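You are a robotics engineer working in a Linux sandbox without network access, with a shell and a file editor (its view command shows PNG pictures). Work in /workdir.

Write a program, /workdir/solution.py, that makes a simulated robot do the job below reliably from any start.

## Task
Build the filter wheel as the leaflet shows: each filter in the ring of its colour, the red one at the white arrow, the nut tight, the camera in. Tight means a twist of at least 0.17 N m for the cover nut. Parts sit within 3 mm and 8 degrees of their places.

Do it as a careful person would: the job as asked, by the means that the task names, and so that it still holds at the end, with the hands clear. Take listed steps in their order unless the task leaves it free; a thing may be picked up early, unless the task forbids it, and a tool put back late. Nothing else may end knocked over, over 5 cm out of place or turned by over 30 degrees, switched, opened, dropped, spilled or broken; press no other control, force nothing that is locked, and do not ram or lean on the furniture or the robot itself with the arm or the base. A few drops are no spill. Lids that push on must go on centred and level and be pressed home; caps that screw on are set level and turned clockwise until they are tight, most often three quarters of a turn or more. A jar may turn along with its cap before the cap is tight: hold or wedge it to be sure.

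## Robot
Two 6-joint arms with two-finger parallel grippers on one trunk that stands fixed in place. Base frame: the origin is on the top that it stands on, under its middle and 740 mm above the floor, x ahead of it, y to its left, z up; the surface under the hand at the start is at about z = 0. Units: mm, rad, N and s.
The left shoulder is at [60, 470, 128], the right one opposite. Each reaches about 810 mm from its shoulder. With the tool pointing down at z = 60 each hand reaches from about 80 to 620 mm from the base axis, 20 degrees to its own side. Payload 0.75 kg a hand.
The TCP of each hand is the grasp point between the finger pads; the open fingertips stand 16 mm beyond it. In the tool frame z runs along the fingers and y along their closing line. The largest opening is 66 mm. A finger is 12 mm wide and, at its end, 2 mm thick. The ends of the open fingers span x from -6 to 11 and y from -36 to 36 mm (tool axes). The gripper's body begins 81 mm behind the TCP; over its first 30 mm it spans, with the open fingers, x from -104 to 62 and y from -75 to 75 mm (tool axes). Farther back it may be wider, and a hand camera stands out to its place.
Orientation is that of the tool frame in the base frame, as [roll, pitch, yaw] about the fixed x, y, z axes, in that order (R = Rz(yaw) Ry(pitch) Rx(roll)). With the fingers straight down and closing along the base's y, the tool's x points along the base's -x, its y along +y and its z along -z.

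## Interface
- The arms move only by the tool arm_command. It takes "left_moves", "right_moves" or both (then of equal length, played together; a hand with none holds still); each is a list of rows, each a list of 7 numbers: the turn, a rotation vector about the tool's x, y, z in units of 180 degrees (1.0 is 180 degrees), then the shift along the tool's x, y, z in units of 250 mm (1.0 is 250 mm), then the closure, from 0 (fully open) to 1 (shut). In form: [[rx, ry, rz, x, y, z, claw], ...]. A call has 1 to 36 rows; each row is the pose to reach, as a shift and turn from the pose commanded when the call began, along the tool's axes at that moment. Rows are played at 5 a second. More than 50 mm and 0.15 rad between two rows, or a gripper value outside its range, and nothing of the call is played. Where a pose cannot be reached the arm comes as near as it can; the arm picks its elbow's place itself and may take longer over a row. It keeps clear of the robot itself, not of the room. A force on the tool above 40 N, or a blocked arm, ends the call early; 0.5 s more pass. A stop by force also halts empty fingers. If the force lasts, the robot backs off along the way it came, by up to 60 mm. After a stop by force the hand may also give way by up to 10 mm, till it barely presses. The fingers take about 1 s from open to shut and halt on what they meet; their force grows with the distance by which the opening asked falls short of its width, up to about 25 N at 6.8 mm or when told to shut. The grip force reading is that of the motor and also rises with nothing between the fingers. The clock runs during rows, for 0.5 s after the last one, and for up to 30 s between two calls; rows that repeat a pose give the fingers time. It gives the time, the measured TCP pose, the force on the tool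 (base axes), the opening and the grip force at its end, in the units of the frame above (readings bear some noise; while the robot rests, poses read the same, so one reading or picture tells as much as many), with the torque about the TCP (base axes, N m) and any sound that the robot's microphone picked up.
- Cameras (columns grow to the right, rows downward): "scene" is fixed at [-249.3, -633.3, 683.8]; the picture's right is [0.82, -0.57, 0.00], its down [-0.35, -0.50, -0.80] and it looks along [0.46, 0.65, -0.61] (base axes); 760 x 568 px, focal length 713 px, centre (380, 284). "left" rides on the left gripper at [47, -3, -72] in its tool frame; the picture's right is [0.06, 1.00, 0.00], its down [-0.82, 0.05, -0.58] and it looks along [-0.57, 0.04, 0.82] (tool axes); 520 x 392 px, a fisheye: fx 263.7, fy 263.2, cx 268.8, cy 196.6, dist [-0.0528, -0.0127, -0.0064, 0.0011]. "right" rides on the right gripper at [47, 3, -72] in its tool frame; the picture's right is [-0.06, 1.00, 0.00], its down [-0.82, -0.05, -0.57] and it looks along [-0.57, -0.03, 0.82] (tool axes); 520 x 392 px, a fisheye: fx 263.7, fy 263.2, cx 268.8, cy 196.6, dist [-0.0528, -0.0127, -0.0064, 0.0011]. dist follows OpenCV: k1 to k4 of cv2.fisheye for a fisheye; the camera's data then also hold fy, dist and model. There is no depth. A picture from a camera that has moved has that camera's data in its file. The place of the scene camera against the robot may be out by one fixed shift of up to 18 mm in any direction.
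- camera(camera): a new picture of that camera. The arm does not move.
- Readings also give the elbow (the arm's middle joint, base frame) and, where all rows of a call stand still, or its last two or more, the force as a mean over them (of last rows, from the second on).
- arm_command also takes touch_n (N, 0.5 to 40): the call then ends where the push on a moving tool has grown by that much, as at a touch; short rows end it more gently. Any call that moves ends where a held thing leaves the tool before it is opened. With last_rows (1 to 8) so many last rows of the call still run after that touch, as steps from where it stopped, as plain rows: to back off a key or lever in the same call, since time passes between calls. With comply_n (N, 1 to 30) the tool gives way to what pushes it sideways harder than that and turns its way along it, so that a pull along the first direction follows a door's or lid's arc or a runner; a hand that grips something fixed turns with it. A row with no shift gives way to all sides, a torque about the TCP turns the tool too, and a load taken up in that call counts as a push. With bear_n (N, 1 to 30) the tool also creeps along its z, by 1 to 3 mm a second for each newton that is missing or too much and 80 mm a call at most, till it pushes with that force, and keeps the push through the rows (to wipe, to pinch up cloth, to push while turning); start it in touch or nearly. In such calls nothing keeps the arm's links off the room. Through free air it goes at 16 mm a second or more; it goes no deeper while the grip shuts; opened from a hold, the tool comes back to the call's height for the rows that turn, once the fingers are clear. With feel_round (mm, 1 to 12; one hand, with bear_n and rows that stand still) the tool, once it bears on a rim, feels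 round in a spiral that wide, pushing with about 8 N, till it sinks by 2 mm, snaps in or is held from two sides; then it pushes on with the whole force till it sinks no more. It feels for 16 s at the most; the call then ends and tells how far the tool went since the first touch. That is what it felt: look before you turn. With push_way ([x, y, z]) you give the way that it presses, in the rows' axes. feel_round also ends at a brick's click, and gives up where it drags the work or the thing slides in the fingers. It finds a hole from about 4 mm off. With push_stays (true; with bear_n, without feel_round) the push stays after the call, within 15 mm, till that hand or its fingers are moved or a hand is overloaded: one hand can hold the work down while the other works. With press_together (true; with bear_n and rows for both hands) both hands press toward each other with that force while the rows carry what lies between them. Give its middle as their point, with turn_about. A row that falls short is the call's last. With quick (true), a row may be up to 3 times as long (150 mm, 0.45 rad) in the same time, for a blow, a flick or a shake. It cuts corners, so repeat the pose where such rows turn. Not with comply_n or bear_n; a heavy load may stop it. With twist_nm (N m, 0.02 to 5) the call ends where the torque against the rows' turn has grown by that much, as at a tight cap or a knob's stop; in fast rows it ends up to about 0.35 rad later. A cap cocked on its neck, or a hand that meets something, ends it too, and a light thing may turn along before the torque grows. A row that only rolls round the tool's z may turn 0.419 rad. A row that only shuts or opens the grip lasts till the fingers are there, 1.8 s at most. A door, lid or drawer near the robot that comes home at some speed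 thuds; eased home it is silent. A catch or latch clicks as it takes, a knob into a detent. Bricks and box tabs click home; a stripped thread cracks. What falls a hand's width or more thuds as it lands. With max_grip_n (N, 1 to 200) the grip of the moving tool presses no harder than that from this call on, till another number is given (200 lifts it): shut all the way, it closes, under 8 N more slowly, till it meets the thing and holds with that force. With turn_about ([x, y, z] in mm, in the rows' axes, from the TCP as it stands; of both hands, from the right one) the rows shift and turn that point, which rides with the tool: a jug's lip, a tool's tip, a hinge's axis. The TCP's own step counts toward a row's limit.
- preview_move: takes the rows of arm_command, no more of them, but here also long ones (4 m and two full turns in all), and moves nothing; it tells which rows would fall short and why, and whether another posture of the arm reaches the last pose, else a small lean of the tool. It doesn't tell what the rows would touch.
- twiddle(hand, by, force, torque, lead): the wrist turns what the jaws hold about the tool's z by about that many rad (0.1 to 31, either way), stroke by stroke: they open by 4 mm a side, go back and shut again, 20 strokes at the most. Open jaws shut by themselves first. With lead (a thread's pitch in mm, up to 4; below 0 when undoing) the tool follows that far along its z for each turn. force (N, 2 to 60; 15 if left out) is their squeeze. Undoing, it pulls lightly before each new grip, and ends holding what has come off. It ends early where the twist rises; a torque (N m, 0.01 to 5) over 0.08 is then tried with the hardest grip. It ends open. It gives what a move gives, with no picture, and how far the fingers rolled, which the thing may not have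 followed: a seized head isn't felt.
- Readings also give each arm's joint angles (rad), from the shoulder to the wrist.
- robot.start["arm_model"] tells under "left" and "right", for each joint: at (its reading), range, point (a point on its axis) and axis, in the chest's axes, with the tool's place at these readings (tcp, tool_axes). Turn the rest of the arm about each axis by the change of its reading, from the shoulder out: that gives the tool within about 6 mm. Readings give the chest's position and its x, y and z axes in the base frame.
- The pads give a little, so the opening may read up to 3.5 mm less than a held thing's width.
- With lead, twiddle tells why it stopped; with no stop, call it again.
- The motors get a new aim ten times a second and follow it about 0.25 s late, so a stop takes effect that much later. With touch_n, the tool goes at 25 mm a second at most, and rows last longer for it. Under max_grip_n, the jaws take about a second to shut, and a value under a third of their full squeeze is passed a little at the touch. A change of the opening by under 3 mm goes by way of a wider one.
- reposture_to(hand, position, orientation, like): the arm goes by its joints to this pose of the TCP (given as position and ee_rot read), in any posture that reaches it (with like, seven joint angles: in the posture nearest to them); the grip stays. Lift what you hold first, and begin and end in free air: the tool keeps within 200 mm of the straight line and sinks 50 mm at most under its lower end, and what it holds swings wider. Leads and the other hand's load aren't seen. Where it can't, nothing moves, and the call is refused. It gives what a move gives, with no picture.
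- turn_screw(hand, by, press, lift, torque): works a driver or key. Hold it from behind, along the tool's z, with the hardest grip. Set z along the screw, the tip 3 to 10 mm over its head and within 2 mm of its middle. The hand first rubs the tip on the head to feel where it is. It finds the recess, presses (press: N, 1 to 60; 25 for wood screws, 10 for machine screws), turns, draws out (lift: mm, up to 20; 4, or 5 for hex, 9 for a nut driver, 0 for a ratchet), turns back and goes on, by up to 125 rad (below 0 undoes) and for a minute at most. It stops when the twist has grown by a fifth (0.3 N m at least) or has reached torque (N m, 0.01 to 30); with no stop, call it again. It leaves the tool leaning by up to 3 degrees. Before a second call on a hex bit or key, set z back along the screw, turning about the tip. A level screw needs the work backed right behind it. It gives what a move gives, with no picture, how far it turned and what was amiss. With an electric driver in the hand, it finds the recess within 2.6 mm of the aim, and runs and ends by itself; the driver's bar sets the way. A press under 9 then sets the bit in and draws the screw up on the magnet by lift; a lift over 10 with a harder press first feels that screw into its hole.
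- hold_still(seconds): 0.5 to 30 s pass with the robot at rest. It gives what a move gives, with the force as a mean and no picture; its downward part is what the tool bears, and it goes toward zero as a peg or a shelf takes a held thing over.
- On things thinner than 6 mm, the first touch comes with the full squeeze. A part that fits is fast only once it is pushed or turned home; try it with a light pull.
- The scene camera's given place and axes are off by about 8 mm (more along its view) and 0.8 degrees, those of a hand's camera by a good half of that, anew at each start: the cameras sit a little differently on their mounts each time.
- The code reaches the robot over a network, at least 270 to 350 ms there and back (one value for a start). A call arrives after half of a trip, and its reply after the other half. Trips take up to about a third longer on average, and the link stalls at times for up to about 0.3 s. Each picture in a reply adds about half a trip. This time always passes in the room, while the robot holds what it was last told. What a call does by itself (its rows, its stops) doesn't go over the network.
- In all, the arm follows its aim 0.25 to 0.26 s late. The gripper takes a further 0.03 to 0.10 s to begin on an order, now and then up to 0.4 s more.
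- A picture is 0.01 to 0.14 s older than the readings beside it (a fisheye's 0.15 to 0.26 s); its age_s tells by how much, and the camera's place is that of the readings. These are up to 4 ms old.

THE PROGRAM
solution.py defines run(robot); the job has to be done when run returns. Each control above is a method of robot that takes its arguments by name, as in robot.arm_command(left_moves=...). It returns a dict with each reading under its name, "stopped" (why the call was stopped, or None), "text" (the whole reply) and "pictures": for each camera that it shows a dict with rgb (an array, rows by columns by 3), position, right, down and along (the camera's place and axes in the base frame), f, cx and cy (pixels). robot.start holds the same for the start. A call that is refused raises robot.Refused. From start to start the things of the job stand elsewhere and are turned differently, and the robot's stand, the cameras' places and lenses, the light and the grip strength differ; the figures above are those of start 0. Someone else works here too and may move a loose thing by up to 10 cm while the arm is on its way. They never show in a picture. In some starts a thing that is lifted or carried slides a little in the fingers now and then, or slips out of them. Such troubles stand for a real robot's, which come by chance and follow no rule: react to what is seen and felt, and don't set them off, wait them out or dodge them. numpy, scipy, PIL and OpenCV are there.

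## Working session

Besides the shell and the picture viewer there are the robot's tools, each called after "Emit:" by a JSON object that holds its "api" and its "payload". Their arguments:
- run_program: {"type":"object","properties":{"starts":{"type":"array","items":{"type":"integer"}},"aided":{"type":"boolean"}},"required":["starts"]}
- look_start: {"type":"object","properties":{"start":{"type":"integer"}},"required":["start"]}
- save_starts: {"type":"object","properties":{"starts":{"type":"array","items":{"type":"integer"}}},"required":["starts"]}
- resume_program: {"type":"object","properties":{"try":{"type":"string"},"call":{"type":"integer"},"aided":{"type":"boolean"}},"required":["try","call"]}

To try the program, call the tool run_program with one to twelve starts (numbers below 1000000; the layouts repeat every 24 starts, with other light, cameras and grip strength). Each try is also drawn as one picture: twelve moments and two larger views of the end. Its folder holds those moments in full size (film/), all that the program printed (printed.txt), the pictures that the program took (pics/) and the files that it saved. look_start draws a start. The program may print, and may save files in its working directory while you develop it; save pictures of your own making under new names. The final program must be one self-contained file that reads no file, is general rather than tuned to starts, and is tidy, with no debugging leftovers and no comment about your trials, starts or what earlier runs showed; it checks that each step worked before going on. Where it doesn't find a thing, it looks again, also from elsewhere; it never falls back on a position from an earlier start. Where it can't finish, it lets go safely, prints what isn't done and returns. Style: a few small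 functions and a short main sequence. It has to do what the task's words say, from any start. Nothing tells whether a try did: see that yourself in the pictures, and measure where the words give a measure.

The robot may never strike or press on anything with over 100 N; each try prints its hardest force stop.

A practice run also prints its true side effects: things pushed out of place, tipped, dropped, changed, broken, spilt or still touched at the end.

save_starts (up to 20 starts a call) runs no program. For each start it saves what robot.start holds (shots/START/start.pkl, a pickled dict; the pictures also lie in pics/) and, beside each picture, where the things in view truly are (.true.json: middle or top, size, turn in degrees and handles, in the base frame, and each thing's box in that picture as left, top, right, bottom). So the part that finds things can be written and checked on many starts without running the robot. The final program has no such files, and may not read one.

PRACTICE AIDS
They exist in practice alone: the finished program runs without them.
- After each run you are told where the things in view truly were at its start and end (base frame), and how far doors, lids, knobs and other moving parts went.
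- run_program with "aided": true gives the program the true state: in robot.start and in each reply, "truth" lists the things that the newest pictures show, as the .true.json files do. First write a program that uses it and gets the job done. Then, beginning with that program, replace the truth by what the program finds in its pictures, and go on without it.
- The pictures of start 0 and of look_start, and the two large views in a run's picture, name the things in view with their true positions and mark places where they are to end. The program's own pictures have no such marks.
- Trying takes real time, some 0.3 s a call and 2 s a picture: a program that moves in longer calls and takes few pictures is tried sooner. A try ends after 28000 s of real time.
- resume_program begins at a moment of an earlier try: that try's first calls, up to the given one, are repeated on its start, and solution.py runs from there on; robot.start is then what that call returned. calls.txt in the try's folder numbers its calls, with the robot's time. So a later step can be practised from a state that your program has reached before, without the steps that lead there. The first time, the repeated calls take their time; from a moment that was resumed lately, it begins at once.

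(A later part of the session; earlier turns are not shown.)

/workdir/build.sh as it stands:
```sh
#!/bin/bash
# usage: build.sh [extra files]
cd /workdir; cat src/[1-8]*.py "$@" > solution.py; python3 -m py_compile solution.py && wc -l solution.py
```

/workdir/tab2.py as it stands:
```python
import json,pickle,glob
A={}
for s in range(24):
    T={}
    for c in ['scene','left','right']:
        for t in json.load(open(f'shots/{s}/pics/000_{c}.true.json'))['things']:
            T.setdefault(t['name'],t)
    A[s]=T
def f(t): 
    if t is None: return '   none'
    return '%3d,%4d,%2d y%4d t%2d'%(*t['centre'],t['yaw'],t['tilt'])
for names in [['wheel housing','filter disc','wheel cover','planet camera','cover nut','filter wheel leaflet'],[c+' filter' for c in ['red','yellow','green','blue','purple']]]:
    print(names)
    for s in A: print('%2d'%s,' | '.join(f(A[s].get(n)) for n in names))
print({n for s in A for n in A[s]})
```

```bash
cd /workdir && cat src/60_plan.py src/70_look.py
```

```text
# ---------------------------------------------------------------- planning

SPINS = np.arange(24) * np.pi / 12
WALL = 620  # to the left of the board's middle


@functools.cache
def hand_points(opening):
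    """Points on the fingers, the gripper's body, its camera and the wrist, in the tool frame."""
    blades = [[x, side * (opening / 2 + y), TIP - back] for back in [*range(0, 20, 4), *range(20, 75, 8)] for side in (1, -1)
              for x in np.linspace(-2 - 0.37 * back, 8.5 + 0.2 * back, 4) for y in (back / 10, np.interp(back, [0, 42, 50], [2, 22, 45]))]
    return np.vstack([blades, [*itertools.product(np.linspace(-104, 62, 8), np.linspace(-75, 75, 7), (-81, -111))],
                      [*itertools.product((45, 65, 78), (-22, 0, 22), (-64,))], [*itertools.product((-45, 45), (-45, 45), (-160, -200, -240))]])


def grip_pose(part, spin, lean):
    """The tool's pose in the part's frame when it pinches the part's axis."""
    axes = turn(Z * spin) @ turn(Y * lean) @ DOWN
    pinch = np.array([0 if part.name == "nut" and not lean else 3, 0, TIP - 5 * lean ** 2])
    return frame((part.grip[1] + 5 * abs(np.sin(lean))) * Z - axes @ pinch, axes)


def gaze(arm, place, roll, lean, side, offset):
    """The pose that has the place at this offset in the tool frame; roll and leans count from the arm's own bearing."""
    axes = turn(Z * heading(place - arm.pivots[1])) @ turn([side * arm.sign, -lean, 0]) @ turn(Z * roll * arm.sign) @ DOWN
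    return frame(place - axes @ offset, axes)


def lookout(arm, bearing=0.1, roll=0.0):
    """A pose high over the table on a circle round the shoulder."""
    place = arm.pivots[1] * [1, 1, 0] + turn(Z * bearing * arm.sign) @ [310, 0, 230]
    return frame(place, turn(Z * (bearing + roll) * arm.sign) @ turn(Y * 0.25) @ DOWN)


class Bench:
    """The arms, the parts and what else stands in the way."""
    ground = grid_of(TABLE + [[-200], [200]], 4, 0)

    def __init__(self, robot):
        self.arms, self.parts = [Arm(robot, "left"), Arm(robot, "right")], all_parts()
        self.housing, self.board, self.heights = self.parts["housing"], None, np.zeros(self.ground.shape[:2])
        self.whim, self.dice, self.refused = 0, np.random.default_rng(0), robot.Refused

    def map_clutter(self, views):
        """Takes each wide thing behind the board for a wedge that rises away from the robot, as the leaflet does."""
        taken = fuse(views, "not wood", self.ground)[0] > 0.7
        for part in self.parts.values():
            if part.pose is not None:
                taken &= np.linalg.norm((self.ground - part.middle())[..., :2], axis=-1) > part.radius
        taken &= self.ground[..., 0] > self.board[0, 3] + 105
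        taken = binary_opening(binary_closing(taken, np.ones((3, 3))), np.ones((3, 3)))
        taken = binary_opening(binary_fill_holes(taken), np.ones((12, 18)))
        run = 4 * np.cumsum(np.maximum.accumulate(taken), 0)
        self.heights = maximum_filter((run > 0) * np.minimum(45 + 2 * run, 270), 5)

    def intrusion(self, points):
        """How deep each point lies in something, or below zero how far it is from the nearest thing."""
        cells = np.clip((points[:, :2] - self.ground[0, 0, :2]) / 4 + 0.5, 0, np.subtract(self.heights.shape, 1)).astype(int)
        x, y, z = carry(inverse(self.board), points).T
        depths = [self.heights[cells[:, 0], cells[:, 1]] - points[:, 2], np.min([100 - abs(x), 360 - abs(y), -z], 0), y - WALL]
        solids = [(np.eye(4), [(0, 52, 110), (0, 35, 900)])] + [(frame(arm.pivots[1] * [1, 1, 0]), [(0, 80, 150)]) for arm in self.arms]
        for pose, bulk in solids + [(part.pose, part.bulk) for part in self.parts.values() if part.pose is not None]:
            x, y, z = carry(inverse(pose), points).T
            depths += [np.minimum(radius - np.hypot(x - middle, y), height / 2 - abs(z - height / 2)) for middle, radius, height in bulk]
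        return np.max(depths, 0)

    def crowding(self, pose, opening):
        """By how much the hand comes nearer to something than it should."""
        points = hand_points(opening)
        return (self.intrusion(carry(pose, points)) + np.minimum(2 + 0.1 * (TIP - points[:, 2]), 12)).max()

    def cost(self, arm, pose, opening=WIDEST):
        """How awkward a pose is: crowded, leaning, far off or near the joints' limits. From 30 on it is not to be used.
        After a failure some chance is added, so that the next try goes another way."""
        crowding, wrist = self.crowding(pose, opening), carry(pose, -WRIST * Z) + 25 * Z - arm.pivots[1]
        cost = (5 * max(crowding, 0) + 0.2 * max(crowding + 6, 0) + 2 * (1 + pose[2, 2]) + self.whim * self.dice.random()
                + np.interp(arm.elbow_room(shifted(pose, 30 * Z)), [12, 22, 45], [30, 5, 0])
                + np.interp(np.linalg.norm(wrist), [550, 585, 602, 612], [0, 2, 10, 30]) + max(170 - np.hypot(*wrist[:2]), 0) / 2)
        joints = arm.solve(pose) if cost < 30 else None
        if joints is None:
            return max(cost, 30) + 70
        margin = min(abs(joints[4]) - 0.2, *(joints - arm.limits[:, 0]), *(arm.limits[:, 1] - joints))
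        return cost + 200 * max(0.2 - margin, 0) + 0.15 * joints[5] ** 2 + joints[3] ** 2

    def easiest(self, arm, poses, opening=WIDEST):
        return min(poses, key=lambda pose: self.cost(arm, pose, opening))

    def plan_grip(self, arm, part, seat, leans):
        """The grip that best suits both where the part lies and its seat, with its cost."""
        options = []
        for lean in {*leans, *np.negative(leans)}:
            grips = [grip_pose(part, spin, lean) for spin in SPINS]
            takes, puts = (np.array([self.cost(arm, pose @ grip, part.grip[0] + 12) for grip in grips]) for pose in (part.pose, seat))
            options += zip(takes + (puts.min() if part.round else puts) + 12 * lean ** 2, grips)
        return min(options, key=lambda option: option[0])

    def free_place(self, arm):
        """The roomiest place on the arm's half of the board."""
        places = carry(self.board, [[x, y * arm.sign, 0] for x in (-60, -30, 0, 30) for y in range(130, 320, 20)])
        others = [(part.middle(), part.radius) for part in self.parts.values() if part.pose is not None]
        return frame(max(places, key=lambda place: min(np.linalg.norm(place - middle) - radius for middle, radius in others)))

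    def call(self, arm):
        """Parks the other arm and gives this one."""
        for other in self.arms:
            if other is not arm:
                self.park(other)
        return arm

    def park(self, arm):
        if np.linalg.norm(gap(arm.pose, lookout(arm))[:3]) > 40:
            self.travel(arm, lookout(arm))

    def seat(self, part):
        base, offset, _ = SEATS[part.name]
        return self.parts[base].pose @ frame(offset)

    def blocked(self, arm, start, end):
        """Whether the hand or its load would come too near something between two poses."""
        change = gap(end, start)
        for share in np.linspace(0, 1, int(np.linalg.norm(change * [1, 1, 1, 80, 80, 80]) / 12) + 2):
            pose = nudge(start, share * change)
            lowest = carry(pose @ arm.held, arm.load.hull) if arm.load else carry(pose, hand_points(WIDEST)[:64])
            if max(self.crowding(pose, WIDEST) + 3, self.intrusion(lowest).max() + 14) > 0:
                return True
        return False

    def travel(self, arm, pose):
        """Goes up, across and down to a pose, no higher than needed, and by way of the board if the straight way is blocked."""
        middle = gaze(arm, carry(self.board, [-30, 190 * arm.sign, 0]), 0, 0, 0, 50 * Z)
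        for stops, height in itertools.product(([arm.pose, pose], [arm.pose, middle, pose]), range(50, 190, 20)):
            way = [arm.within_reach(shifted(stop, Z * max(0, height - stop[2, 3]))) for stop in stops]
            if not any(self.blocked(arm, *leg) for leg in zip(way, way[1:])):
                break
        else:
            LOG("no clear way")  #D
        if len(way) > 2: LOG("detour", height)  #D
        for stop in way:
            if min(np.linalg.norm(gap(stop, other) * [1, 1, 1, 100, 100, 100]) for other in (arm.pose, pose)) > 5:
                arm.move(stop, rest=0)
        arm.move(arm.within_reach(pose), step=25)


# ---------------------------------------------------------------- looking

SWEEP = [(0.2, -1.57), (-0.25, -1.57), (-0.7, -1.57), (-1.15, -1.57), (-1.6, -1.57), (-1.4, 1.57), (-0.95, 1.57), (-0.5, 1.57), (-0.05, 1.57)]
GAZES = [(0, 0.3, 0, 190), (1, 0.5, -0.2, 130), (2, 0.2, 0.2, 120), (0, 0.1, 0, 115), (-2, 0.2, -0.2, 120), (-1, 0.5, 0.2, 130), (0, 0.3, 0, 120)]
MIDDLE = np.array([[120, -200], [400, 220]])
SURE, LIKELY = 0.5, 0.36


def look_from(arm, poses):
    views = []
    for pose in poses:
        arm.move(pose)
        views.append(arm.look())
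    return views


def sweep(arm):
    return look_from(arm, [lookout(arm, *stop) for stop in SWEEP])


def leads_to(bench, part, views, corners, floor=5):
    """The poses in which the part may lie, the likeliest first. Places that a part of like size takes are left out."""
    others = [other for other in bench.parts.values() if other is not part and other.pose is not None]
    return [fit.pose for fit in spot(views, part, corners, floor) if fit.score > (SURE if part.radius > 50 else LIKELY) * 0.85
            and all(np.hypot(*(other.middle() - part.middle(fit.pose))[:2]) + abs(other.radius - part.radius) > 15
                    or fit.score > 0.6 for other in others)]


def survey(bench):
    """Looks over the table with both hands, calibrates both arms on the housing and notes where everything is."""
    housing, wide, close, sightings = bench.housing, [], [], []
    bench.arms[1].move(lookout(bench.arms[1], roll=-1.57))
    for arm in bench.arms:
        views = sweep(arm)
        find_fingers(arm, views)
        wide += [(arm, view) for view in views]
        fits = [fit for view in views[2:8] for fit in spot([arm.view(view.picture, view.joints)], housing, MIDDLE)]
        if not fits or max(fits).score < LIKELY:
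            raise Trouble("the housing is nowhere to be seen")
        place = max(fits).pose[:3, 3] * [1, 1, 0] + BOARD * Z
        for view in look_from(arm, [gaze(arm, place, *angles, distance * Z) for *angles, distance in GAZES]):
            close.append((arm, view))
            sightings += [(arm, view, fit) for fit in spot([view], housing, around(place, 45))[:1] if fit.score > 0.62]
        arm.move(shifted(arm.pose, 60 * Z), rest=0)
        arm.move(lookout(arm), rest=0)
    housing.pose = calibrate(bench.arms, sightings)
    close = [(arm, arm.view(view.picture, view.joints)) for arm, view in close]
    sightings = [(arm, view, Fit([view], housing.shape, housing.pose, housing.spread)) for arm, view in close]
    LOG("sightings", *["%.2f" % sighting[2].score for sighting in sightings])  #D
    bench.board = housing.pose = calibrate(bench.arms, [sighting for sighting in sightings if sighting[2].score > 0.55])
    housing.placed, bench.arms[0].wall = True, bench.board[1, 3] + WALL
    views = [arm.view(view.picture, view.joints) for arm, view in wide]
    for part in (bench.parts[name] for name in ORDER):
        part.leads = leads_to(bench, part, views, TABLE)
        part.pose = part.leads.pop(0) if part.leads else None
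        LOG("lead", part.name, *[ERR(bench, part, pose) for pose in [part.pose] + part.leads if pose is not None])  #D
    bench.map_clutter(views)


def inspect(bench, arm, place, distance):
    """Two views of a place from different sides."""
    views = []
    for rolls, offset in (((-0.6, 0, 0.6), [-30, 0, distance + 28]), ((-2, -1.2, 1.2, 2), [3, 0, distance])):
        for back in (0, 40, 80, 130):
            pose = bench.easiest(arm, [gaze(arm, place, roll, lean, side, offset + back * Z) for roll in rolls
                                       for lean in (0, 0.3, -0.25, -0.5) for side in (0, 0.3, -0.3)])
            if bench.crowding(arm.within_reach(pose), WIDEST) < 0:
                break
        bench.travel(arm, pose)
        views.append(arm.look())
    return views


def find(bench, part):
    """Looks closely where the part is thought to be; failing that, around there and then over the whole table.
    Gives the arm that found it and that arm's views of it."""
    leads, sweeps = [part.pose] * (part.pose is not None) + part.leads, list(bench.arms)
    floor, part.leads, last = part.pose[2, 3] if part.placed else 5, [], part.pose if part.placed else None
    for _ in range(7):
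        while sweeps and not leads:
            arm = bench.call(sweeps.pop(-1 if part.name in ORDER[-3:] else 0))
            bench.travel(arm, lookout(arm))
            leads = leads_to(bench, part, sweep(arm), TABLE, floor)[:3]
        if not leads:
            break
        part.pose = leads.pop(0)
        place = part.middle()
        arm = bench.call(min(bench.arms, key=lambda arm: np.linalg.norm(arm.pivots[1] - place)))
        views = inspect(bench, arm, place, 75 + max(part.radius, part.height) / 2)
        poses = [pose for view in views[::-1] for pose in leads_to(bench, part, [view], around(place, 130), floor)[:2]]
        near = [pose for pose in poses if np.linalg.norm(part.middle(pose) - place) < 35]
        fit = max(polish(views, part, pose) for pose in near + [part.pose])
        LOG("find", part.name, place, "%.2f" % fit.score, ERR(bench, part, fit.pose), len(near), *["| " + ERR(bench, part, pose) for pose in poses])  #D
        for view in views: SHOT("find", view, part, fit)  #D
        if fit.score > (0.39 if near and part.round else SURE if near or part.placed else 0.62):
            part.pose = fit.pose
            return arm, views
        leads = [pose for pose in poses if np.linalg.norm(part.middle(pose) - place) > 35][:1] + leads
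    part.pose = last
    raise Trouble(f"the {part.name} part is nowhere to be seen")


def check_grip(arm):
    """Looks how the held part sits in the fingers now. Gives the view, with that part left out."""
    part, view = arm.load, arm.look()
    base, view.pose = view.pose, arm.mount
    fit = max(Fit([view], part.outline, arm.held, np.array([2.5, 0.4, 2.5, 0.02, 0.12, 0.05]), search) for search in (2.5, 7))
    SHOT("hand", view, part, fit)  #D
    LOG("in hand", part.name, "%.2f" % fit.score, gap(fit.pose, arm.held) * [1, 1, 1, 57, 57, 57], "open", arm.opening)  #D
    if fit.score < 0.25 or abs(arm.opening - part.grip[0] + 1) > 3:
        raise Trouble(f"the {part.name} part is not properly in the fingers")
    arm.held = fit.pose
    view.hide(carry(arm.held, part.hull), 3)
    view.pose = base
    return view


def refit(bench, views, names):
    """Fits those of the named parts that are on the wheel, from the top down, each hiding what lies behind it. Gives their scores."""
    scores = {}
    for part in (bench.parts[name] for name in names if bench.parts[name].placed):
        fit = Fit(views, part.shape, part.pose, part.spread * [0.4, 0.4, 0.4, 0.5, 0.5, 0.3], 2.5)
        if fit.score < 0.62:
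            wide = max(Fit(views, part.shape, part.pose @ frame(axes=turn(Z * spin)), part.spread, 10)
                       for spin in ([0] if part.round else [0, 0.2, -0.2, 0.4, -0.4]))
            fit = wide if wide.score > max(fit.score + 0.1, LIKELY) else fit
        for view in views: SHOT("refit", view, part, fit)  #D
        LOG("  refit", part.name, "%.2f" % fit.score, gap(fit.pose, part.pose) * [1, 1, 1, 57, 57, 57])  #D
        scores[part.name] = fit.score
        if fit.score > 0.28:
            part.pose = fit.pose
        for view in views:
            view.hide(carry(part.pose, part.hull), 2)
    return scores


def review(bench, arm):
    """Looks at the wheel, follows it if it has moved, and notes which of the parts in sight sit as they should."""
    cover, nut = bench.parts["cover"], bench.parts["nut"]
    names = ("camera", "nut", "cover") if cover.placed else (*FILTERS, "disc", "housing")
    base = cover if cover.placed else bench.housing
    scores = refit(bench, inspect(bench, arm, base.middle(), 115), names)
    if scores[base.name] < SURE:
        before, views = base.pose, find(bench, base)[1]
        change = gap(base.pose, before) * [1, 1, 0, 0, 0, 1]
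        for part in bench.parts.values():
            if part.placed and part is not base:
                part.pose = nudge(before, change) @ inverse(before) @ part.pose
        scores = refit(bench, views, names)
    for part in (bench.parts[name] for name in scores if name != "housing"):
        miss = inverse(bench.seat(part)) @ part.pose
        aside, spin = np.hypot(*miss[:2, 3]), abs(heading(miss[:3, 0])) * (not part.round)
        LOG("  review", part.name, miss[:3, 3], "tilt", np.degrees(tilt(miss)), "yaw", np.degrees(spin), TRUE(part.name))  #D
        if not (part.seated and part in (cover, nut)):
            slop = 3 if part is cover else 1
            part.placed = scores[part.name] > LIKELY and aside < 8 and miss[2, 3] > -7
            part.seated = part.placed and part is not nut and aside < 2.5 * slop and spin < 0.04 * slop and miss[2, 3] < 2.5 and tilt(miss) < 0.1
            if not part.seated: LOG("  UNSEATED", part.name, part.placed)  #D
    if cover.seated:
        bench.housing.pose = cover.pose @ frame(-SEATS["cover"][1])
    LOG("  housing", TRUE("housing"))  #D
```

```bash
cd /workdir && cat src/80_work.py dbg.py stage.py
```

```text
# ---------------------------------------------------------------- handling

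TAPS = [np.zeros(6)] * 2 + [np.r_[radius * turn(Z * 2.4 * k)[:, 0], 0, 0, 0.008 * radius * (-1) ** k]
                            for k, radius in enumerate([1, 1, 1, 1.5, 1.5, 2, 2, 2])]
THREAD, PRESS = 6.3, 6
TIGHT, DRAG = 0.17, 0.09  # N m; the wrist reads up to DRAG more than the nut gets


def grasp(bench, arm, part, grip, views):
    """Closes the fingers on the part, looking once more that it is still there."""
    bench.travel(arm, part.pose @ grip @ frame(-(35 + part.height / 2) * Z))
    views = [*views, arm.look()]
    fit, last = (Fit(some, part.shape, part.pose, part.spread, 3) for some in (views, views[-1:]))
    LOG("hover %.2f %.2f" % (fit.score, last.score), ERR(bench, part, fit.pose)); SHOT("hover", views[-1], part, last)  #D
    if last.score < 0.3 or np.linalg.norm(part.middle(last.pose) - part.middle(fit.pose)) > 5:
        raise Trouble(f"the {part.name} part is no longer where it was")
    level = part.round and tilt(fit.pose) < 0.1
    part.pose = frame(part.middle(fit.pose) - part.core * Z, levelled(fit.pose)[:3, :3]) if level else fit.pose
    tool = part.pose @ grip
    arm.grip(part.grip[0] + 12)
    above = arm.within_reach(tool @ frame(-(15 + part.height / 3) * Z))
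    arm.move(above, step=10)
    arm.settle(above, within=1.2)
    arm.move(tool, step=4, touch_n=15)
    arm.settle(tool, within=0.6)
    LOG("at grip", gap(arm.pose, tool) * [1, 1, 1, 57, 57, 57])  #D
    close(arm, part, inverse(arm.pose) @ part.pose)


def close(arm, part, held):
    arm.grip(0)
    arm.load, arm.held, part.pose = part, shifted(held, -Y * carry(held, part.grip[1] * Z)[1]), None
    check_grip(arm)


def release(arm):
    """Opens the fingers and draws them back."""
    part, arm.load = arm.load, None
    if part:
        part.pose = arm.pose @ arm.held
        if arm.opening < 8 and not part.placed:
            part.pose[2, 3] = BOARD
        arm.grip(part.grip[0] + 12)
    arm.move(arm.within_reach(arm.pose @ frame(-45 * Z)), step=10, rest=0)
    arm.grip(WIDEST)


def height_over(arm, seat):
    return gap(arm.pose @ arm.held, seat)[2]


def lower(arm, seat):
    """Feeds the held part down towards the seat till it bears. Gives the height that is left."""
    aimed = height = height_over(arm, seat)
    while aimed > -14 and height - aimed < (1.5 if arm.force[2] > 6 else 6):
        keep, aimed = 0.6 if height - aimed < 2 else 1, aimed - 3
        arm.creep(shifted(seat, aimed * Z) @ inverse(arm.held), arm.held[:3, 3], keep)
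        height = height_over(arm, seat)
        if aimed < 14 or height - aimed > 1.5: LOG("    down", aimed, gap(arm.pose @ arm.held, seat) * [1, 1, 1, 57, 57, 57], arm.force)  #D
    return height


def lift(arm, height):
    arm.move(arm.within_reach(shifted(arm.pose, height * Z)), step=8, rest=0)


def carry_over(bench, arm, seat, height):
    """Takes the held part to this height over the seat. Gives the turn about its axis that suits the arm best."""
    spins = [frame(axes=turn(Z * spin)) for spin in (SPINS if arm.load.round else [0])]
    spin = min(spins, key=lambda spin: bench.cost(arm, seat @ spin @ inverse(arm.held), arm.load.grip[0] + 12))
    bench.travel(arm, shifted(seat, height * Z) @ spin @ inverse(arm.held))
    return spin


def set_down(bench, arm, place):
    """Stands the held part on a free place."""
    lift(arm, 25 + SEATS[arm.load.name][2] * arm.load.placed)
    arm.load.placed = False
    place = place @ carry_over(bench, arm, place, 30)
    with contextlib.suppress(Trouble):
        check_grip(arm)
    arm.move(shifted(place, 8 * Z) @ inverse(arm.held), step=8)
    lower(arm, place)
    release(arm)


def insert(bench, arm, part):
    """Brings the held part onto its seat. Where it catches, lifts it a little, looks again and tries close by."""
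    (base, _, entry), seat = SEATS[part.name], bench.seat(part)
    spin = frame(axes=levelled(inverse(seat) @ arm.pose @ arm.held)[:3, :3]) if part.round else np.eye(4)
    height = min(height_over(arm, seat), entry) if part.placed else entry
    if not part.placed:
        lift(arm, 25)
        check_grip(arm)
        spin = carry_over(bench, arm, seat, entry + 20)
    for tap in TAPS:
        view = check_grip(arm)
        if part.round:
            refit(bench, [view], [name for name in (*FILTERS * (base == "disc"), "nut", base) if name != part.name])
        seat = nudge(bench.seat(part) @ spin, tap)
        above = shifted(seat, (height + 3.5) * Z) @ inverse(arm.held)
        arm.move(above, step=5)
        arm.settle(above, arm.held[:3, 3], 0.5)
        LOG("over seat", gap(arm.pose @ arm.held, seat) * [1, 1, 1, 57, 57, 57], TRUE(part.name), TRUE(base))  #D
        height = lower(arm, seat)
        if not part.round and 3 < height < entry - 4:
            arm.send([np.zeros(6)] * 3, bear_n=6, feel_round=3, push_way=(-arm.pose[2, :3]).tolist())
            arm.goal, height = arm.joints, height_over(arm, seat)
            LOG("felt", gap(arm.pose @ arm.held, seat) * [1, 1, 1, 57, 57, 57], arm.force)  #D
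        if -4 < height < 2.3 + THREAD * (part.name == "nut"):
            part.placed = True
            return
        arm.move(shifted(arm.pose, 8 * Z), step=4)
    raise Trouble(f"the {part.name} part does not go onto its seat")


def stroke(arm):
    """Turns the held nut clockwise as far as the wrist allows, and in a few short steps once it stiffens.
    Pressing on it keeps the wheel from turning along. Gives the greatest twist."""
    stiff, most = 0, 0
    while (room := 2.9 - arm.wound) > 0.08 and stiff < 5 and most < TIGHT + DRAG + 0.06 and arm.opening > 21.5:
        options = {} if stiff else {"twist_nm": 0.12}
        stopped = arm.roll(min(room, 0.09 if stiff else 1.5), 0.05 if stiff else 0.13, bear_n=PRESS, **options)
        stiff, most = stiff + 1 if stopped or arm.twist > 0.16 else 0, max(most, arm.twist * (not stopped))
        LOG("  turned %.2f twist %.2f" % (arm.wound, arm.twist), arm.force, arm.opening, arm.reply[arm.side + "_grip_force"], stopped and stopped[:60])  #D
    arm.send([[0, 0, 0, 0, 0, -np.clip(arm.force[2] / 1.4, 0, 7)]])
    return most


def regrip(bench, arm, nut):
    """Opens the fingers, turns the wrist back and grips the nut again on its axis."""
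    nut.pose, arm.load = arm.pose @ arm.held, None
    arm.grip(nut.grip[0] + 12)
    while arm.wound > -2.65:
        arm.roll(-min(arm.wound + 2.8, 2.9), 0.35)
    view = arm.look()
    fit = Fit([view], nut.shape, nut.pose, np.array([3, 3, 2, 0.01, 0.01, 1]), 4)
    if fit.score < LIKELY:
        raise Trouble("the nut is not under the hand")
    tool = frame(carry(fit.pose, (nut.grip[1] + TIP) * Z), swing(arm.pose[:3, 2], -bench.seat(nut)[:3, 2]) @ arm.pose[:3, :3])
    LOG("regrip %.2f" % fit.score, gap(arm.pose, tool) * [1, 1, 1, 57, 57, 57], gap(fit.pose, bench.seat(nut))[2], TRUE("nut"), TRUE("cover")); SHOT("regrip", view, nut, fit)  #D
    arm.settle(tool, within=0.6)
    close(arm, nut, inverse(arm.pose) @ fit.pose)


def screw(bench, arm, nut):
    """Screws the nut down till it is tight. Where the fingers slip early, a few more strokes draw it on."""
    twist, twists = None, []
    for _ in range(14):
        if twist is not None or arm.wound > 2 or np.hypot(*arm.held[:2, 3]) > 2.5 or tilt(arm.held) < np.pi - 0.07:
            regrip(bench, arm, nut)
        twist = stroke(arm)
        LOG("stroke %.2f" % twist, height_over(arm, bench.seat(nut)))  #D
        twists += [twist] * int(twist > TIGHT and height_over(arm, bench.seat(nut)) < 3.5)
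        if twists and max(twists) > TIGHT + DRAG + 0.03 * max(3 - len(twists), -1):
            nut.seated = True
            return
    raise Trouble("the nut does not get tight")


def fit_part(bench, part):
    """Takes the part to its seat; one that cannot be gripped for that is first stood upright on the board."""
    arm, views = find(bench, part)
    cost, grip = bench.plan_grip(arm, part, bench.seat(part), [0] if part.name == "nut" else [0, 0.15, 0.3, 0.45])
    place = bench.free_place(arm) if cost > 45 else None
    LOG("cost", cost, "lean", np.degrees(np.pi - tilt(grip)))  #D
    if place is not None:
        cost, grip = bench.plan_grip(arm, part, place, np.arange(0, 1.2, 0.16))
        LOG("staging cost", cost, "lean", np.degrees(np.pi - tilt(grip)), place[:3, 3])  #D
    if cost > 70:
        raise Trouble(f"there is no room to grip the {part.name} part")
    grasp(bench, arm, part, grip, views)
    if place is not None:
        return set_down(bench, arm, place)
    if not (part.name == "nut" and part.placed):
        insert(bench, arm, part)
    if part.name == "nut":
        screw(bench, arm, part)
    release(arm)
    review(bench, arm)


def let_go(bench):
    """Empties the hands and parks them; what is still held is put down on the board, unless it is on its seat."""
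    for arm in bench.arms:
        with contextlib.suppress(Trouble, bench.refused):
            arm.send([np.zeros(6)])
            if arm.load and arm.opening > 8 and not arm.load.placed:
                set_down(bench, arm, bench.free_place(arm))
        with contextlib.suppress(Trouble, bench.refused):
            if arm.closure:
                release(arm)
            bench.park(arm)


def build(bench):
    """Fits the parts in their order, each till it is seen to sit. Gives the names of those that are left."""
    tries, looked = dict.fromkeys(ORDER, 0), True
    while (todo := [name for name in ORDER if not bench.parts[name].seated]) and tries[todo[0]] < 6:
        part, bench.whim = bench.parts[todo[0]], 2 * tries[todo[0]]
        LOG("=====", todo[0], tries[todo[0]] + 1); SAVE(bench)  #D
        try:
            tries[part.name] += 1
            if not looked or part.name == "cover":
                review(bench, bench.call(bench.arms[part.name in ORDER[-3:]]))
            if all(bench.parts[name].seated for name in ORDER[:ORDER.index(part.name)]) and not part.seated:
                fit_part(bench, part)
            looked = True
        except (Trouble, bench.refused) as trouble:
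            print(f"Trying again: {trouble}")
            LOG("TROUBLE", trouble)  #D
            looked = not (part.placed or any(arm.load for arm in bench.arms))
            let_go(bench)
    return todo


def run(robot):
    bench = Bench(robot)
    for _ in range(2):
        try:
            survey(bench)
            break
        except (Trouble, bench.refused) as trouble:
            print(f"Looking again: {trouble}")
    else:
        print("Not done:", ", ".join(ORDER))
        return
    todo = build(bench)
    let_go(bench)
    print("Not done: " + ", ".join(todo) if todo else "The filter wheel is built.")


import os, pickle, time
np.set_printoptions(suppress=True, precision=1, linewidth=200)
_N = {'housing': 'wheel housing', 'disc': 'filter disc', 'cover': 'wheel cover', 'nut': 'cover nut', 'camera': 'planet camera', **{c: c + ' filter' for c in FILTERS}}
_T, _S, _C = {}, [], [0, 0.0]
_F = open('log.txt', 'w', buffering=1)
def LOG(*a):
    print('%4d %4.0f' % tuple(_C), *[('%.1f' % x if isinstance(x, float) else x) for x in a], file=_F)
def ERR(bench, part, pose):
    c = carry(pose, Z * {'disc': 10.5, 'cover': 15.5, 'housing': 29.5}.get(part.name, part.height / 2))
    t, h = _T.get(_N[part.name]), _T.get('wheel housing')
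    s = 'tilt %.1f' % np.degrees(tilt(pose))
    if t is None or h is None: return '%s %s' % (c, s)
    H = bench.housing.pose
    c = carry(frame([264.6, h['centre'][1], 9]) @ inverse(H), c)
    return 'err %s %s/%d' % (c - t['centre'], s, t['tilt'])
def TRUE(name):
    t = _T.get(_N[name]); return t and (t['centre'], t['yaw'], t['tilt'], t['foot_top_z'])
def SHOT(tag, view, part, fit):
    _S.append((_C[0], tag, part.name, view.picture, view.pose, view.clear, None if fit is None else (fit.pose, fit.score)))
def SAVE(bench):
    keep = [(a.robot, a.reply) for a in bench.arms], bench.refused, [p.outline for p in bench.parts.values()]
    d = dict(arms=[{k: v for k, v in vars(a).items() if k not in ('robot', 'reply', 'load')} for a in bench.arms], board=bench.board, heights=bench.heights.astype(np.float32),
             parts={n: {k: getattr(p, k) for k in ('pose', 'leads', 'placed', 'seated')} for n, p in bench.parts.items()})
    _K[_C[0]] = pickle.dumps(d); pickle.dump(_K, open('ckpt.pkl', 'wb'))
_P, _K = [], {}
def PLAYED(*a): _P.append((_C[0],) + a)
class _Robot:
    def __init__(self, robot):
        self._r, self.start, self.Refused = robot, robot.start, robot.Refused
        for t in robot.start.get('truth', []): _T[t['name']] = t
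    def __getattr__(self, name):
        def call(**k):
            _C[0] += 1
            r = getattr(self._r, name)(**k)
            for t in r.get('truth') or []: _T[t['name']] = t
            _C[1] = r.get('clock', _C[1])
            if r.get('stopped') or name not in ('arm_command', 'camera') or 'feel_round' in k or 'sound' in r['text'].lower() or 'hear' in r['text'].lower():
                LOG('   >', name, ' '.join(l for l in r['text'].split('\n') if not l.startswith(('left_', 'right_', 'chest', 'clock', 'left joints', 'right joints')))[:500])
            return r
        return call
_run = run
def run(robot):
    t0 = time.process_time()
    try: _run(_Robot(robot))
    except Exception:
        import traceback; LOG(traceback.format_exc()); print('EXC', traceback.format_exc()[-200:])
    finally:
        LOG('cpu', time.process_time() - t0); pickle.dump(_S, open('shots.pkl', 'wb')); pickle.dump({k: v for k, v in robot.start.items()}, open('start.pkl', 'wb'))

def build(bench):
    for name in ('nut','camera'):
        part=bench.parts[name]
        for k in range(3):
            LOG("=====",name,k); SAVE(bench); bench.whim=2*k
            try:
                arm,views=find(bench,part)
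                if tilt(part.pose)<0.3: LOG('upright',TRUE(name)); break
                cost, grip = bench.plan_grip(arm, part, bench.seat(part), [0] if part.name == "nut" else [0, 0.15, 0.3, 0.45])
                place = bench.free_place(arm)
                cost2, grip = bench.plan_grip(arm, part, place, np.arange(0, 1.2, 0.16))
                LOG("cost",cost,"staging cost", cost2, "lean", np.degrees(np.pi - tilt(grip)), place[:3, 3])
                if cost2>70: raise Trouble('no room')
                grasp(bench, arm, part, grip, views)
                set_down(bench, arm, place)
            except (Trouble, bench.refused) as trouble:
                LOG("TROUBLE", trouble); let_go(bench)
    return []
```

```bash
cd /workdir && ./build.sh dbg.py && ls runs | tail -5 && python3 tab2.py | head -60
```

```text
1230 solution.py
019_start13
020_start13
021_start15
021_start16
021_start7
['wheel housing', 'filter disc', 'wheel cover', 'planet camera', 'cover nut', 'filter wheel leaflet']
 0 265, -40,39 y -90 t 0 | 285, 128,20 y -40 t 0 |  77,-185,16 y-175 t 0 | 321,-373,39 y  65 t 0 | 209,-367,17 y-139 t 0 | 504, -57,133 y -95 t 0
 1 264,  60,39 y -90 t 0 | 309, 227,20 y-109 t 0 | 225,-123,25 y -77 t 0 | 359,-259,39 y 106 t 0 | 189,-295,17 y -43 t 0 | 506,  68,133 y -89 t 0
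 2 265, -40,39 y -90 t 0 | 285, 128,20 y -40 t 0 | 269,-218,25 y -90 t 0 | 323,-377,39 y  89 t 0 | 186,-368,17 y 167 t 0 | 501, -90,133 y -90 t 0
 3 265, -40,39 y -90 t 0 | 285, 128,20 y -40 t 0 | 147,-231,23 y-120 t 5 | 317,-385,39 y  52 t 0 | 191,-388,17 y  88 t 0 | 492, -49,133 y -89 t 0
 4 264, -40,39 y -90 t 0 | 285, 127,20 y -40 t 0 | 269,-218,25 y -90 t 0 | 486,-368,30 y -22 t 0 | 226,-371,17 y -76 t 0 | 497, -90,133 y -89 t 0
 5 264,  60,39 y -90 t 0 | 285, 227,20 y -40 t 0 | 234,-123,25 y  85 t 0 | 275,-357,21 y  13 t79 | 115,-316, 8 y 138 t 0 | 509, 115,133 y -91 t 0
 6 264,  10,39 y -90 t 0 | 285, 178,20 y -40 t 0 | 148,-216,23 y -51 t 5 | 302,-341,39 y -14 t 0 | 224,-382, 8 y 112 t 0 | 506,   8,133 y -93 t 0
 7 265, -40,39 y -90 t 0 | 285, 127,20 y -40 t 0 | 123,-235,21 y   8 t 5 | 416,-423,19 y  43 t90 | 205,-414,13 y   1 t90 | 504, -33,133 y -95 t 0
 8 264,  60,39 y -90 t 0 | 285, 227,20 y -40 t 0 | 163,-213,25 y  83 t 0 | 424,-237,30 y 158 t 0 | 151,-329, 8 y  84 t 0 | 502,  49,133 y -88 t 0
 9 264,  10,39 y -90 t 0 | 217, 188,20 y   5 t 0 | 269,-168,25 y -90 t 0 | 293,-380,30 y 168 t 0 | 227,-333,17 y-148 t 0 | 509,  19,133 y -89 t 0
10 264,  10,39 y -90 t 0 | 285, 178,20 y -40 t 0 | 269,-168,25 y -90 t 0 | 317,-317,39 y 158 t 0 | 187,-326,17 y 139 t 0 | 507, -37,133 y -89 t 0
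11 264,  60,39 y -90 t 0 | 285, 228,20 y -40 t 0 | 164,-136,25 y 104 t 0 | 428,-285,30 y 148 t 0 | 113,-337, 8 y 115 t 0 | 501,   8,133 y -92 t 0
12 264,  10,39 y -90 t 0 | 285, 178,20 y -40 t 0 | 192,-164,25 y-178 t 0 | 293,-331,39 y-115 t 0 | 219,-364,12 y   3 t90 | 494,  12,133 y -89 t 0
13 264,  60,39 y -90 t 0 | 285, 227,20 y -40 t 0 | 221,-131,25 y  -7 t 0 | 321,-276,39 y   5 t 0 | 233,-247,17 y   0 t 0 | 503,  51,133 y -94 t 0
14 265, -40,39 y -90 t 0 | 285, 128,20 y -40 t 0 | 148,-271,23 y  60 t 7 | 328,-359,39 y -91 t 0 | 223,-412, 8 y 135 t 0 | 499,-124,133 y -88 t 0
15 265, -40,39 y -90 t 0 | 285, 128,20 y -40 t 0 | 269,-218,25 y -90 t 0 | 418,-281,19 y  93 t90 | 225,-348,17 y 164 t 0 | 488, -36,133 y -90 t 0
16 264, -40,39 y -90 t 0 | 285, 127,20 y -40 t 0 | 229,-223,25 y -77 t 0 | 303,-456,21 y 168 t82 | 231,-368,17 y  15 t 0 | 506, -96,133 y -90 t 0
17 265, -40,39 y -90 t 0 | 285, 128,20 y -40 t 0 | 188,-229,25 y-180 t 0 | 397,-279,30 y-180 t 0 | 210,-345,17 y -90 t 0 | 492, -22,133 y -90 t 0
18 264, -40,39 y -90 t 0 | 285, 127,20 y -40 t 0 | 129,-250,22 y 176 t 5 | 290,-394,39 y  -7 t 0 | 198,-399,17 y -60 t 0 | 503, -46,133 y -89 t 0
19 265, -40,39 y -90 t 0 | 285, 128,20 y -40 t 0 | 269,-218,25 y -90 t 0 | 395,-352,30 y 162 t 0 | 213,-375,17 y -62 t 0 | 488, -62,133 y -90 t 0
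20    none | 285, 227,20 y -40 t 0 | 269,-118,25 y -90 t 0 | 262,-349,20 y-171 t83 | 182,-268,17 y -87 t 0 |    none
21 264,  10,39 y -90 t 0 | 285, 177,20 y -40 t 0 | 269,-168,25 y -90 t 0 | 309,-393,19 y-177 t87 | 194,-339,17 y 143 t 0 | 508, -10,133 y -91 t 0
22 265, -40,39 y -90 t 0 | 285, 128,20 y -40 t 0 | 269,-218,25 y -90 t 0 | 334,-337,39 y  20 t 0 | 203,-375,17 y 145 t 0 | 496, -58,133 y -90 t 0
23 264, -40,39 y -90 t 0 | 285, 127,20 y -40 t 0 |  99,-202,20 y  87 t 4 | 331,-327,39 y-138 t 0 | 183,-329,17 y-153 t 0 | 501,-161,133 y -88 t 0
['red filter', 'yellow filter', 'green filter', 'blue filter', 'purple filter']
 0 123, 262, 6 y 177 t 0 | 119, 167, 6 y  88 t 0 | 360, 268,15 y-133 t 0 | 253, 238,15 y -90 t 0 | 247, 302,15 y-180 t 0
 1 217, 505, 6 y 161 t 0 |  89, 208, 6 y -97 t 0 | 313, 391,15 y-120 t 0 | 253, 338,15 y -90 t 0 | 258, 425,13 y-172 t39
 2 188, 295,15 y  35 t 0 | 193, 195,15 y -90 t 0 | 320, 240,15 y -90 t 0 | 253, 238,15 y -90 t 0 | 292, 391, 6 y-156 t 0
 3 188, 318,15 y  12 t 0 | 112,  49, 6 y-123 t 0 | 320, 240,15 y -90 t 0 | 253, 238,15 y -90 t 0 | 292, 393, 6 y  46 t 0
 4 186, 275,15 y-169 t 0 | 193, 195,15 y -90 t 0 | 438, 284, 6 y-111 t 0 | 253, 238,15 y -90 t 0 | 176, 366, 6 y  32 t 0
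 5 184, 425,13 y-147 t39 | 154, 251,11 y -90 t23 | 331, 359,15 y -93 t 0 | 253, 338,15 y -90 t 0 | 329, 431,11 y  85 t24
 6 181, 368,15 y 127 t 0 | 111, 280, 6 y -53 t 0 | 320, 290,15 y -90 t 0 | 253, 288,15 y -90 t 0 | 189, 438, 6 y  59 t 0
 7 140, 365, 6 y  89 t 0 |  91, 165, 6 y -31 t 0 | 370, 249,13 y -20 t36 | 256, 257,15 y -73 t 0 | 314, 369, 6 y 162 t 0
 8 250, 461, 6 y-179 t 0 | 193, 295,15 y -90 t 0 | 302, 351,15 y 101 t 0 | 253, 338,15 y -90 t 0 | 434, 399, 6 y -46 t 0
 9 158, 320,12 y -35 t31 |  93, 150, 6 y   7 t 0 | 320, 290,15 y -90 t 0 | 253, 288,15 y -90 t 0 | 278, 466, 6 y  53 t 0
10 208, 411, 6 y  38 t 0 |  94, 211, 6 y-134 t 0 | 320, 290,15 y -90 t 0 | 253, 288,15 y -90 t 0 | 432, 355, 6 y -15 t 0
11 214, 410,15 y 178 t 0 | 193, 295,15 y -90 t 0 | 442, 348, 6 y  42 t 0 | 253, 338,15 y -90 t 0 | 247, 522, 6 y  47 t 0
12 190, 377,12 y -54 t32 | 193, 245,15 y -90 t 0 | 487, 281, 6 y -52 t 0 | 253, 288,15 y -90 t 0 | 307, 349,15 y  83 t 0
13 198, 427,12 y-140 t31 |  11, 288, 6 y 178 t 0 | 320, 340,15 y -90 t 0 | 253, 338,15 y -90 t 0 | 308, 408,15 y  56 t 0
14 192, 303,15 y 160 t 0 |  99, 168, 6 y  26 t 0 | 315, 274,15 y-168 t 0 | 253, 274,15 y 106 t 0 | 155, 366, 6 y-123 t 0
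15 269, 400, 6 y -73 t 0 | 193, 195,15 y -90 t 0 | 308, 271,15 y -21 t 0 | 253, 238,15 y -90 t 0 | 440, 223, 6 y-171 t 0
16 218, 307,15 y-121 t 0 | 193, 195,15 y -90 t 0 | 475, 198, 6 y -42 t 0 | 264, 252,15 y -69 t 0 | 465, 273, 6 y  75 t 0
17 222, 312,15 y 135 t 0 | 154, 212,11 y-141 t24 | 419, 258, 6 y -32 t 0 | 253, 238,15 y -90 t 0 | 319, 309,15 y  54 t 0
18 203, 285,15 y -90 t 0 | 193, 195,15 y -90 t 0 | 410, 290, 6 y -64 t 0 | 253, 238,15 y -90 t 0 | 260, 333,11 y 114 t21
19 116, 235, 6 y 153 t 0 |  71, 145, 6 y -96 t 0 | 320, 240,15 y -90 t 0 | 253, 238,15 y -90 t 0 | 217, 296,15 y 159 t 0
20 262, 511, 6 y -60 t 0 |  57, 273, 6 y-136 t 0 | 320, 340,15 y -90 t 0 | 253, 338,15 y -90 t 0 | 263, 395,15 y  54 t 0
21 219, 379,12 y  35 t27 | 156, 252,11 y  69 t26 | 320, 290,15 y -90 t 0 | 253, 288,15 y -90 t 0 | 420, 440, 6 y  41 t 0
22 188, 308,15 y-135 t 0 |  96,  23, 6 y   8 t 0 | 320, 240,15 y -90 t 0 | 253, 238,15 y -90 t 0 | 249, 367, 6 y -63 t 0
23 167, 325,13 y  10 t37 | 107, 171, 6 y 117 t 0 | 320, 240,15 y -90 t 0 | 253, 238,15 y -90 t 0 | 239, 325,13 y 130 t37
{'red plug', 'filter wheel leaflet', 'yellow lead', 'wheel cover', 'green filter', 'yellow filter', 'filter wheel board', 'red filter', 'green plug', 'planet camera', 'filter disc', 'wheel housing', 'blue filter', 'red lead', 'purple filter', 'cover nut', 'yellow plug'}
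```

Emit:
{"api": "run_program", "payload": {"starts": [1,3,2], "aided": true}}

```text
start 1: the program ran to its end; ended at 1096 s after 588 calls; force stops 0; side effects: none; picture: runs/022_start1/film.png
truly, at the start (base frame, mm): filter disc middle [309.0, 227.0, 20.0], turned -109.0 degrees; red filter middle [217.0, 505.0, 6.0], turned 161.0 degrees; yellow filter middle [89.0, 208.0, 6.0], turned -97.0 degrees; green filter middle [313.0, 391.0, 15.0], turned -120.0 degrees; blue filter middle [253.0, 338.0, 15.0], turned -90.0 degrees; purple filter middle [258.0, 425.0, 13.0], turned -172.0 degrees; wheel cover middle [225.0, -123.0, 25.0], turned -77.0 degrees; planet camera middle [359.0, -259.0, 39.0], turned 106.0 degrees; cover nut middle [189.0, -295.0, 17.0], turned -43.0 degrees; filter wheel leaflet middle [506.0, 68.0, 133.0], turned -89.0 degrees; wheel housing middle [264.0, 60.0, 39.0], turned -90.0 degrees; filter wheel board middle [265.0, 60.0, 5.0], turned -90.0 degrees; yellow plug middle [378.0, -366.0, 7.0], turned -90.0 degrees; yellow lead middle [263.0, -398.0, 3.0]; yellow plug middle [378.0, -430.0, 7.0], turned -90.0 degrees
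truly, at the end (base frame, mm): filter disc middle [267.0, 65.0, 28.0], turned -93.0 degrees; red filter middle [225.0, 67.0, 25.0], turned 133.0 degrees; yellow filter middle [252.0, 26.0, 25.0], turned -73.0 degrees; green filter middle [299.0, 39.0, 25.0], turned -168.0 degrees; blue filter middle [302.0, 89.0, 25.0], turned 156.0 degrees; purple filter middle [256.0, 106.0, 25.0], turned 6.0 degrees; wheel cover middle [276.0, 65.0, 41.0], turned -91.0 degrees; planet camera middle [224.0, 66.0, 74.0], turned 131.0 degrees; cover nut middle [267.0, 65.0, 63.0], turned -65.0 degrees; red plug middle [376.0, -491.0, 7.0], turned -90.0 degrees; red plug middle [376.0, -555.0, 7.0], turned -90.0 degrees; yellow plug middle [378.0, -430.0, 7.0], turned -90.0 degrees; green plug middle [378.0, -616.0, 7.0], turned -90.0 degrees; red lead middle [263.0, -523.0, 3.0]; yellow plug middle [378.0, -366.0, 7.0], turned -90.0 degrees; yellow lead middle [263.0, -398.0, 3.0]
The filter wheel is built.

start 3: the program ran to its end; ended at 1063 s after 596 calls; force stops 0; side effects: none; picture: runs/022_start3/film.png
truly, at the start (base frame, mm): filter disc middle [285.0, 128.0, 20.0], turned -40.0 degrees; red filter middle [188.0, 318.0, 15.0], turned 12.0 degrees; yellow filter middle [112.0, 49.0, 6.0], turned -123.0 degrees; green filter middle [320.0, 240.0, 15.0], turned -90.0 degrees; blue filter middle [253.0, 238.0, 15.0], turned -90.0 degrees; purple filter middle [292.0, 393.0, 6.0], turned 46.0 degrees; wheel cover middle [147.0, -231.0, 23.0], turned -120.0 degrees; planet camera middle [317.0, -385.0, 39.0], turned 52.0 degrees; cover nut middle [191.0, -388.0, 17.0], turned 88.0 degrees; filter wheel leaflet middle [492.0, -49.0,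 133.0], turned -89.0 degrees; wheel housing middle [265.0, -40.0, 39.0], turned -90.0 degrees; filter wheel board middle [265.0, -40.0, 5.0], turned -90.0 degrees; yellow plug middle [378.0, -466.0, 7.0], turned -90.0 degrees; yellow lead middle [263.0, -498.0, 3.0]; yellow plug middle [378.0, -530.0, 7.0], turned -90.0 degrees
truly, at the end (base frame, mm): filter disc middle [266.0, -38.0, 28.0], turned -90.0 degrees; red filter middle [224.0, -38.0, 25.0], turned 89.0 degrees; yellow filter middle [253.0, -78.0, 25.0], turned -42.0 degrees; green filter middle [299.0, -63.0, 25.0], turned -106.0 degrees; blue filter middle [300.0, -13.0, 25.0], turned -169.0 degrees; purple filter middle [253.0, 2.0, 25.0], turned 5.0 degrees; wheel cover middle [276.0, -37.0, 41.0], turned -90.0 degrees; planet camera middle [225.0, -37.0, 74.0], turned 79.0 degrees; cover nut middle [266.0, -37.0, 63.0], turned 96.0 degrees; yellow plug middle [378.0, -466.0, 7.0], turned -90.0 degrees; yellow plug middle [378.0, -530.0, 7.0], turned -90.0 degrees; red plug middle [376.0, -591.0, 7.0], turned -90.0 degrees; yellow lead middle [263.0, -498.0, 3.0]; red plug middle [376.0, -655.0, 7.0], turned -90.0 degrees; red lead middle [263.0, -623.0, 3.0]; green plug middle [378.0, -716.0, 7.0], turned -90.0 degrees
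Trying again: the nut is not under the hand
The filter wheel is built.

start 2: the program ran to its end; ended at 1036 s after 573 calls; force stops 0; side effects: none; picture: runs/022_start2/film.png
truly, at the start (base frame, mm): filter disc middle [285.0, 128.0, 20.0], turned -40.0 degrees; red filter middle [188.0, 295.0, 15.0], turned 35.0 degrees; yellow filter middle [193.0, 195.0, 15.0], turned -90.0 degrees; green filter middle [320.0, 240.0, 15.0], turned -90.0 degrees; blue filter middle [253.0, 238.0, 15.0], turned -90.0 degrees; purple filter middle [292.0, 391.0, 6.0], turned -156.0 degrees; wheel cover middle [269.0, -218.0, 25.0], turned -90.0 degrees; planet camera middle [323.0, -377.0, 39.0], turned 89.0 degrees; cover nut middle [186.0, -368.0, 17.0], turned 167.0 degrees; filter wheel leaflet middle [501.0, -90.0, 133.0], turned -90.0 degrees; wheel housing middle [265.0, -40.0, 39.0], turned -90.0 degrees; filter wheel board middle [265.0, -40.0, 5.0], turned -90.0 degrees; yellow plug middle [378.0, -466.0, 7.0], turned -90.0 degrees; yellow lead middle [263.0, -498.0, 3.0]; yellow plug middle [378.0, -530.0, 7.0], turned -90.0 degrees
truly, at the end (base frame, mm): filter disc middle [269.0, -33.0, 28.0], turned -93.0 degrees; red filter middle [226.0, -30.0, 25.0], turned 83.0 degrees; yellow filter middle [253.0, -73.0, 25.0], turned -107.0 degrees; green filter middle [300.0, -60.0, 25.0], turned -101.0 degrees; blue filter middle [303.0, -11.0, 25.0], turned -31.0 degrees; purple filter middle [257.0, 8.0, 25.0], turned -168.0 degrees; wheel cover middle [278.0, -33.0, 41.0], turned -93.0 degrees; planet camera middle [227.0, -31.0, 74.0], turned 113.0 degrees; cover nut middle [268.0, -33.0, 63.0], turned 45.0 degrees; yellow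 plug middle [378.0, -530.0, 7.0], turned -90.0 degrees; yellow plug middle [378.0, -466.0, 7.0], turned -90.0 degrees; red plug middle [376.0, -591.0, 7.0], turned -90.0 degrees; yellow lead middle [263.0, -498.0, 3.0]; red plug middle [376.0, -655.0, 7.0], turned -90.0 degrees; red lead middle [263.0, -623.0, 3.0]; green plug middle [378.0, -716.0, 7.0], turned -90.0 degrees
The filter wheel is built.
```

```bash
cd /workdir; for s in 1 3 2; do echo "--- $s"; grep "=====\|TROUBLE\|UNSEATED\|no clear\|stroke\|cost\|cpu\|detour" runs/022_start$s/log.txt | cut -c1-160; done; ls runs/022_start1; cat runs/022_start1/printed.txt | head -40
```

```text
--- 1
  73  158 ===== disc 1
  77  193 cost 2.0 lean 0.0
 122  267 ===== purple 1
 126  276 cost 7.7 lean 0.0
 153  326 ===== blue 1
 157  334 cost 8.2 lean 0.0
 182  381 ===== green 1
 186  390 cost 5.3 lean 0.0
 217  441 ===== yellow 1
 221  450 cost 3.7 lean 8.6
 257  507 ===== red 1
 261  517 cost 9.3 lean 17.2
 308  590   UNSEATED red True
 308  590 ===== red 2
 312  599 cost 4.5 lean 8.6
 340  644 ===== cover 1
 349  667 cost 2.3 lean 8.6
 397  740 ===== nut 1
 401  749 cost 5.9 lean 0.0
 424  794 stroke 0.11 4.8
 439  823 stroke 0.12 4.6
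 455  854 stroke 0.11 3.2
 472  887 stroke 0.10 1.9
 489  920 stroke 0.10 0.7
 505  950 stroke 0.09 0.2
 521  982 stroke 0.13 -1.2
 536 1004 stroke 0.35 0.2
 543 1019 ===== camera 1
 547 1027 cost 1.3 lean 8.6
 588 1096 cpu 104.3
--- 3
  73  151 ===== disc 1
  73  151 no clear way
  73  151 detour 170
  79  189 cost 2.4 lean 8.6
 126  260 ===== purple 1
 130  269 cost 8.1 lean 0.0
 167  322 ===== blue 1
 171  330 cost 6.8 lean 0.0
 206  384 ===== green 1
 210  391 cost 7.6 lean 8.6
 245  443 ===== yellow 1
 249  450 cost 11.9 lean 17.2
 280  500 ===== red 1
 284  508 cost 8.6 lean 8.6
 319  563 ===== cover 1
 319  563 no clear way
 319  563 detour 170
 330  590 cost 1.3 lean 0.0
 377  657 ===== nut 1
 381  666 cost 171.0 lean 0.0
 381  666 staging cost 2.2 lean 18.3 [ 230.9 -251.4    6.6]
 398  699 ===== nut 2
 402  704 cost 0.7 lean 0.0
 424  740 stroke 0.09 5.1
 441  771 stroke 0.11 3.5
 454  796 stroke 0.09 1.8
 471  826 stroke 0.10 -0.2
 488  858 stroke 0.12 -0.7
 503  888 stroke 0.11 -1.5
 518  916 stroke 0.11 -2.0
 522  923 TROUBLE the nut is not under the hand
 528  938 ===== nut 3
 532  948   UNSEATED nut True
 536  957 cost 1.4 lean 0.0
 549  983 stroke 0.36 0.2
 556  996 ===== camera 1
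 560 1004 cost 0.4 lean 0.0
 596 1063 cpu 112.3
--- 2
  73  155 ===== disc 1
  73  155 no clear way
  73  155 detour 170
  79  192 cost 2.4 lean 8.6
 137  280 ===== purple 1
 141  290 cost 7.9 lean 0.0
 175  344 ===== blue 1
 179  352 cost 7.0 lean 0.0
 208  401 ===== green 1
 212  409 cost 7.0 lean 8.6
 245  460 ===== yellow 1
 249  468 cost 6.8 lean 8.6
 281  519 ===== red 1
 285  528 cost 9.2 lean 0.0
 323  588 ===== cover 1
 323  588 no clear way
 323  588 detour 170
 334  614 cost 1.0 lean 0.0
 378  682 ===== nut 1
 382  691 cost 25.5 lean 0.0
 419  752 stroke 0.09 6.1
 436  783 stroke 0.08 4.4
 453  814 stroke 0.08 3.6
 465  841 stroke 0.11 2.5
 482  872 stroke 0.11 2.0
 499  905 stroke 0.08 1.1
 515  936 stroke 0.12 0.7
 530  959 stroke 0.40 2.0
 537  972 ===== camera 1
 541  981 cost 0.4 lean 0.0
 573 1036 cpu 98.6
calls.txt
ckpt.pkl
film
film.png
log.txt
pics
printed.txt
shots.pkl
solution.py
start.pkl
The filter wheel is built.
```

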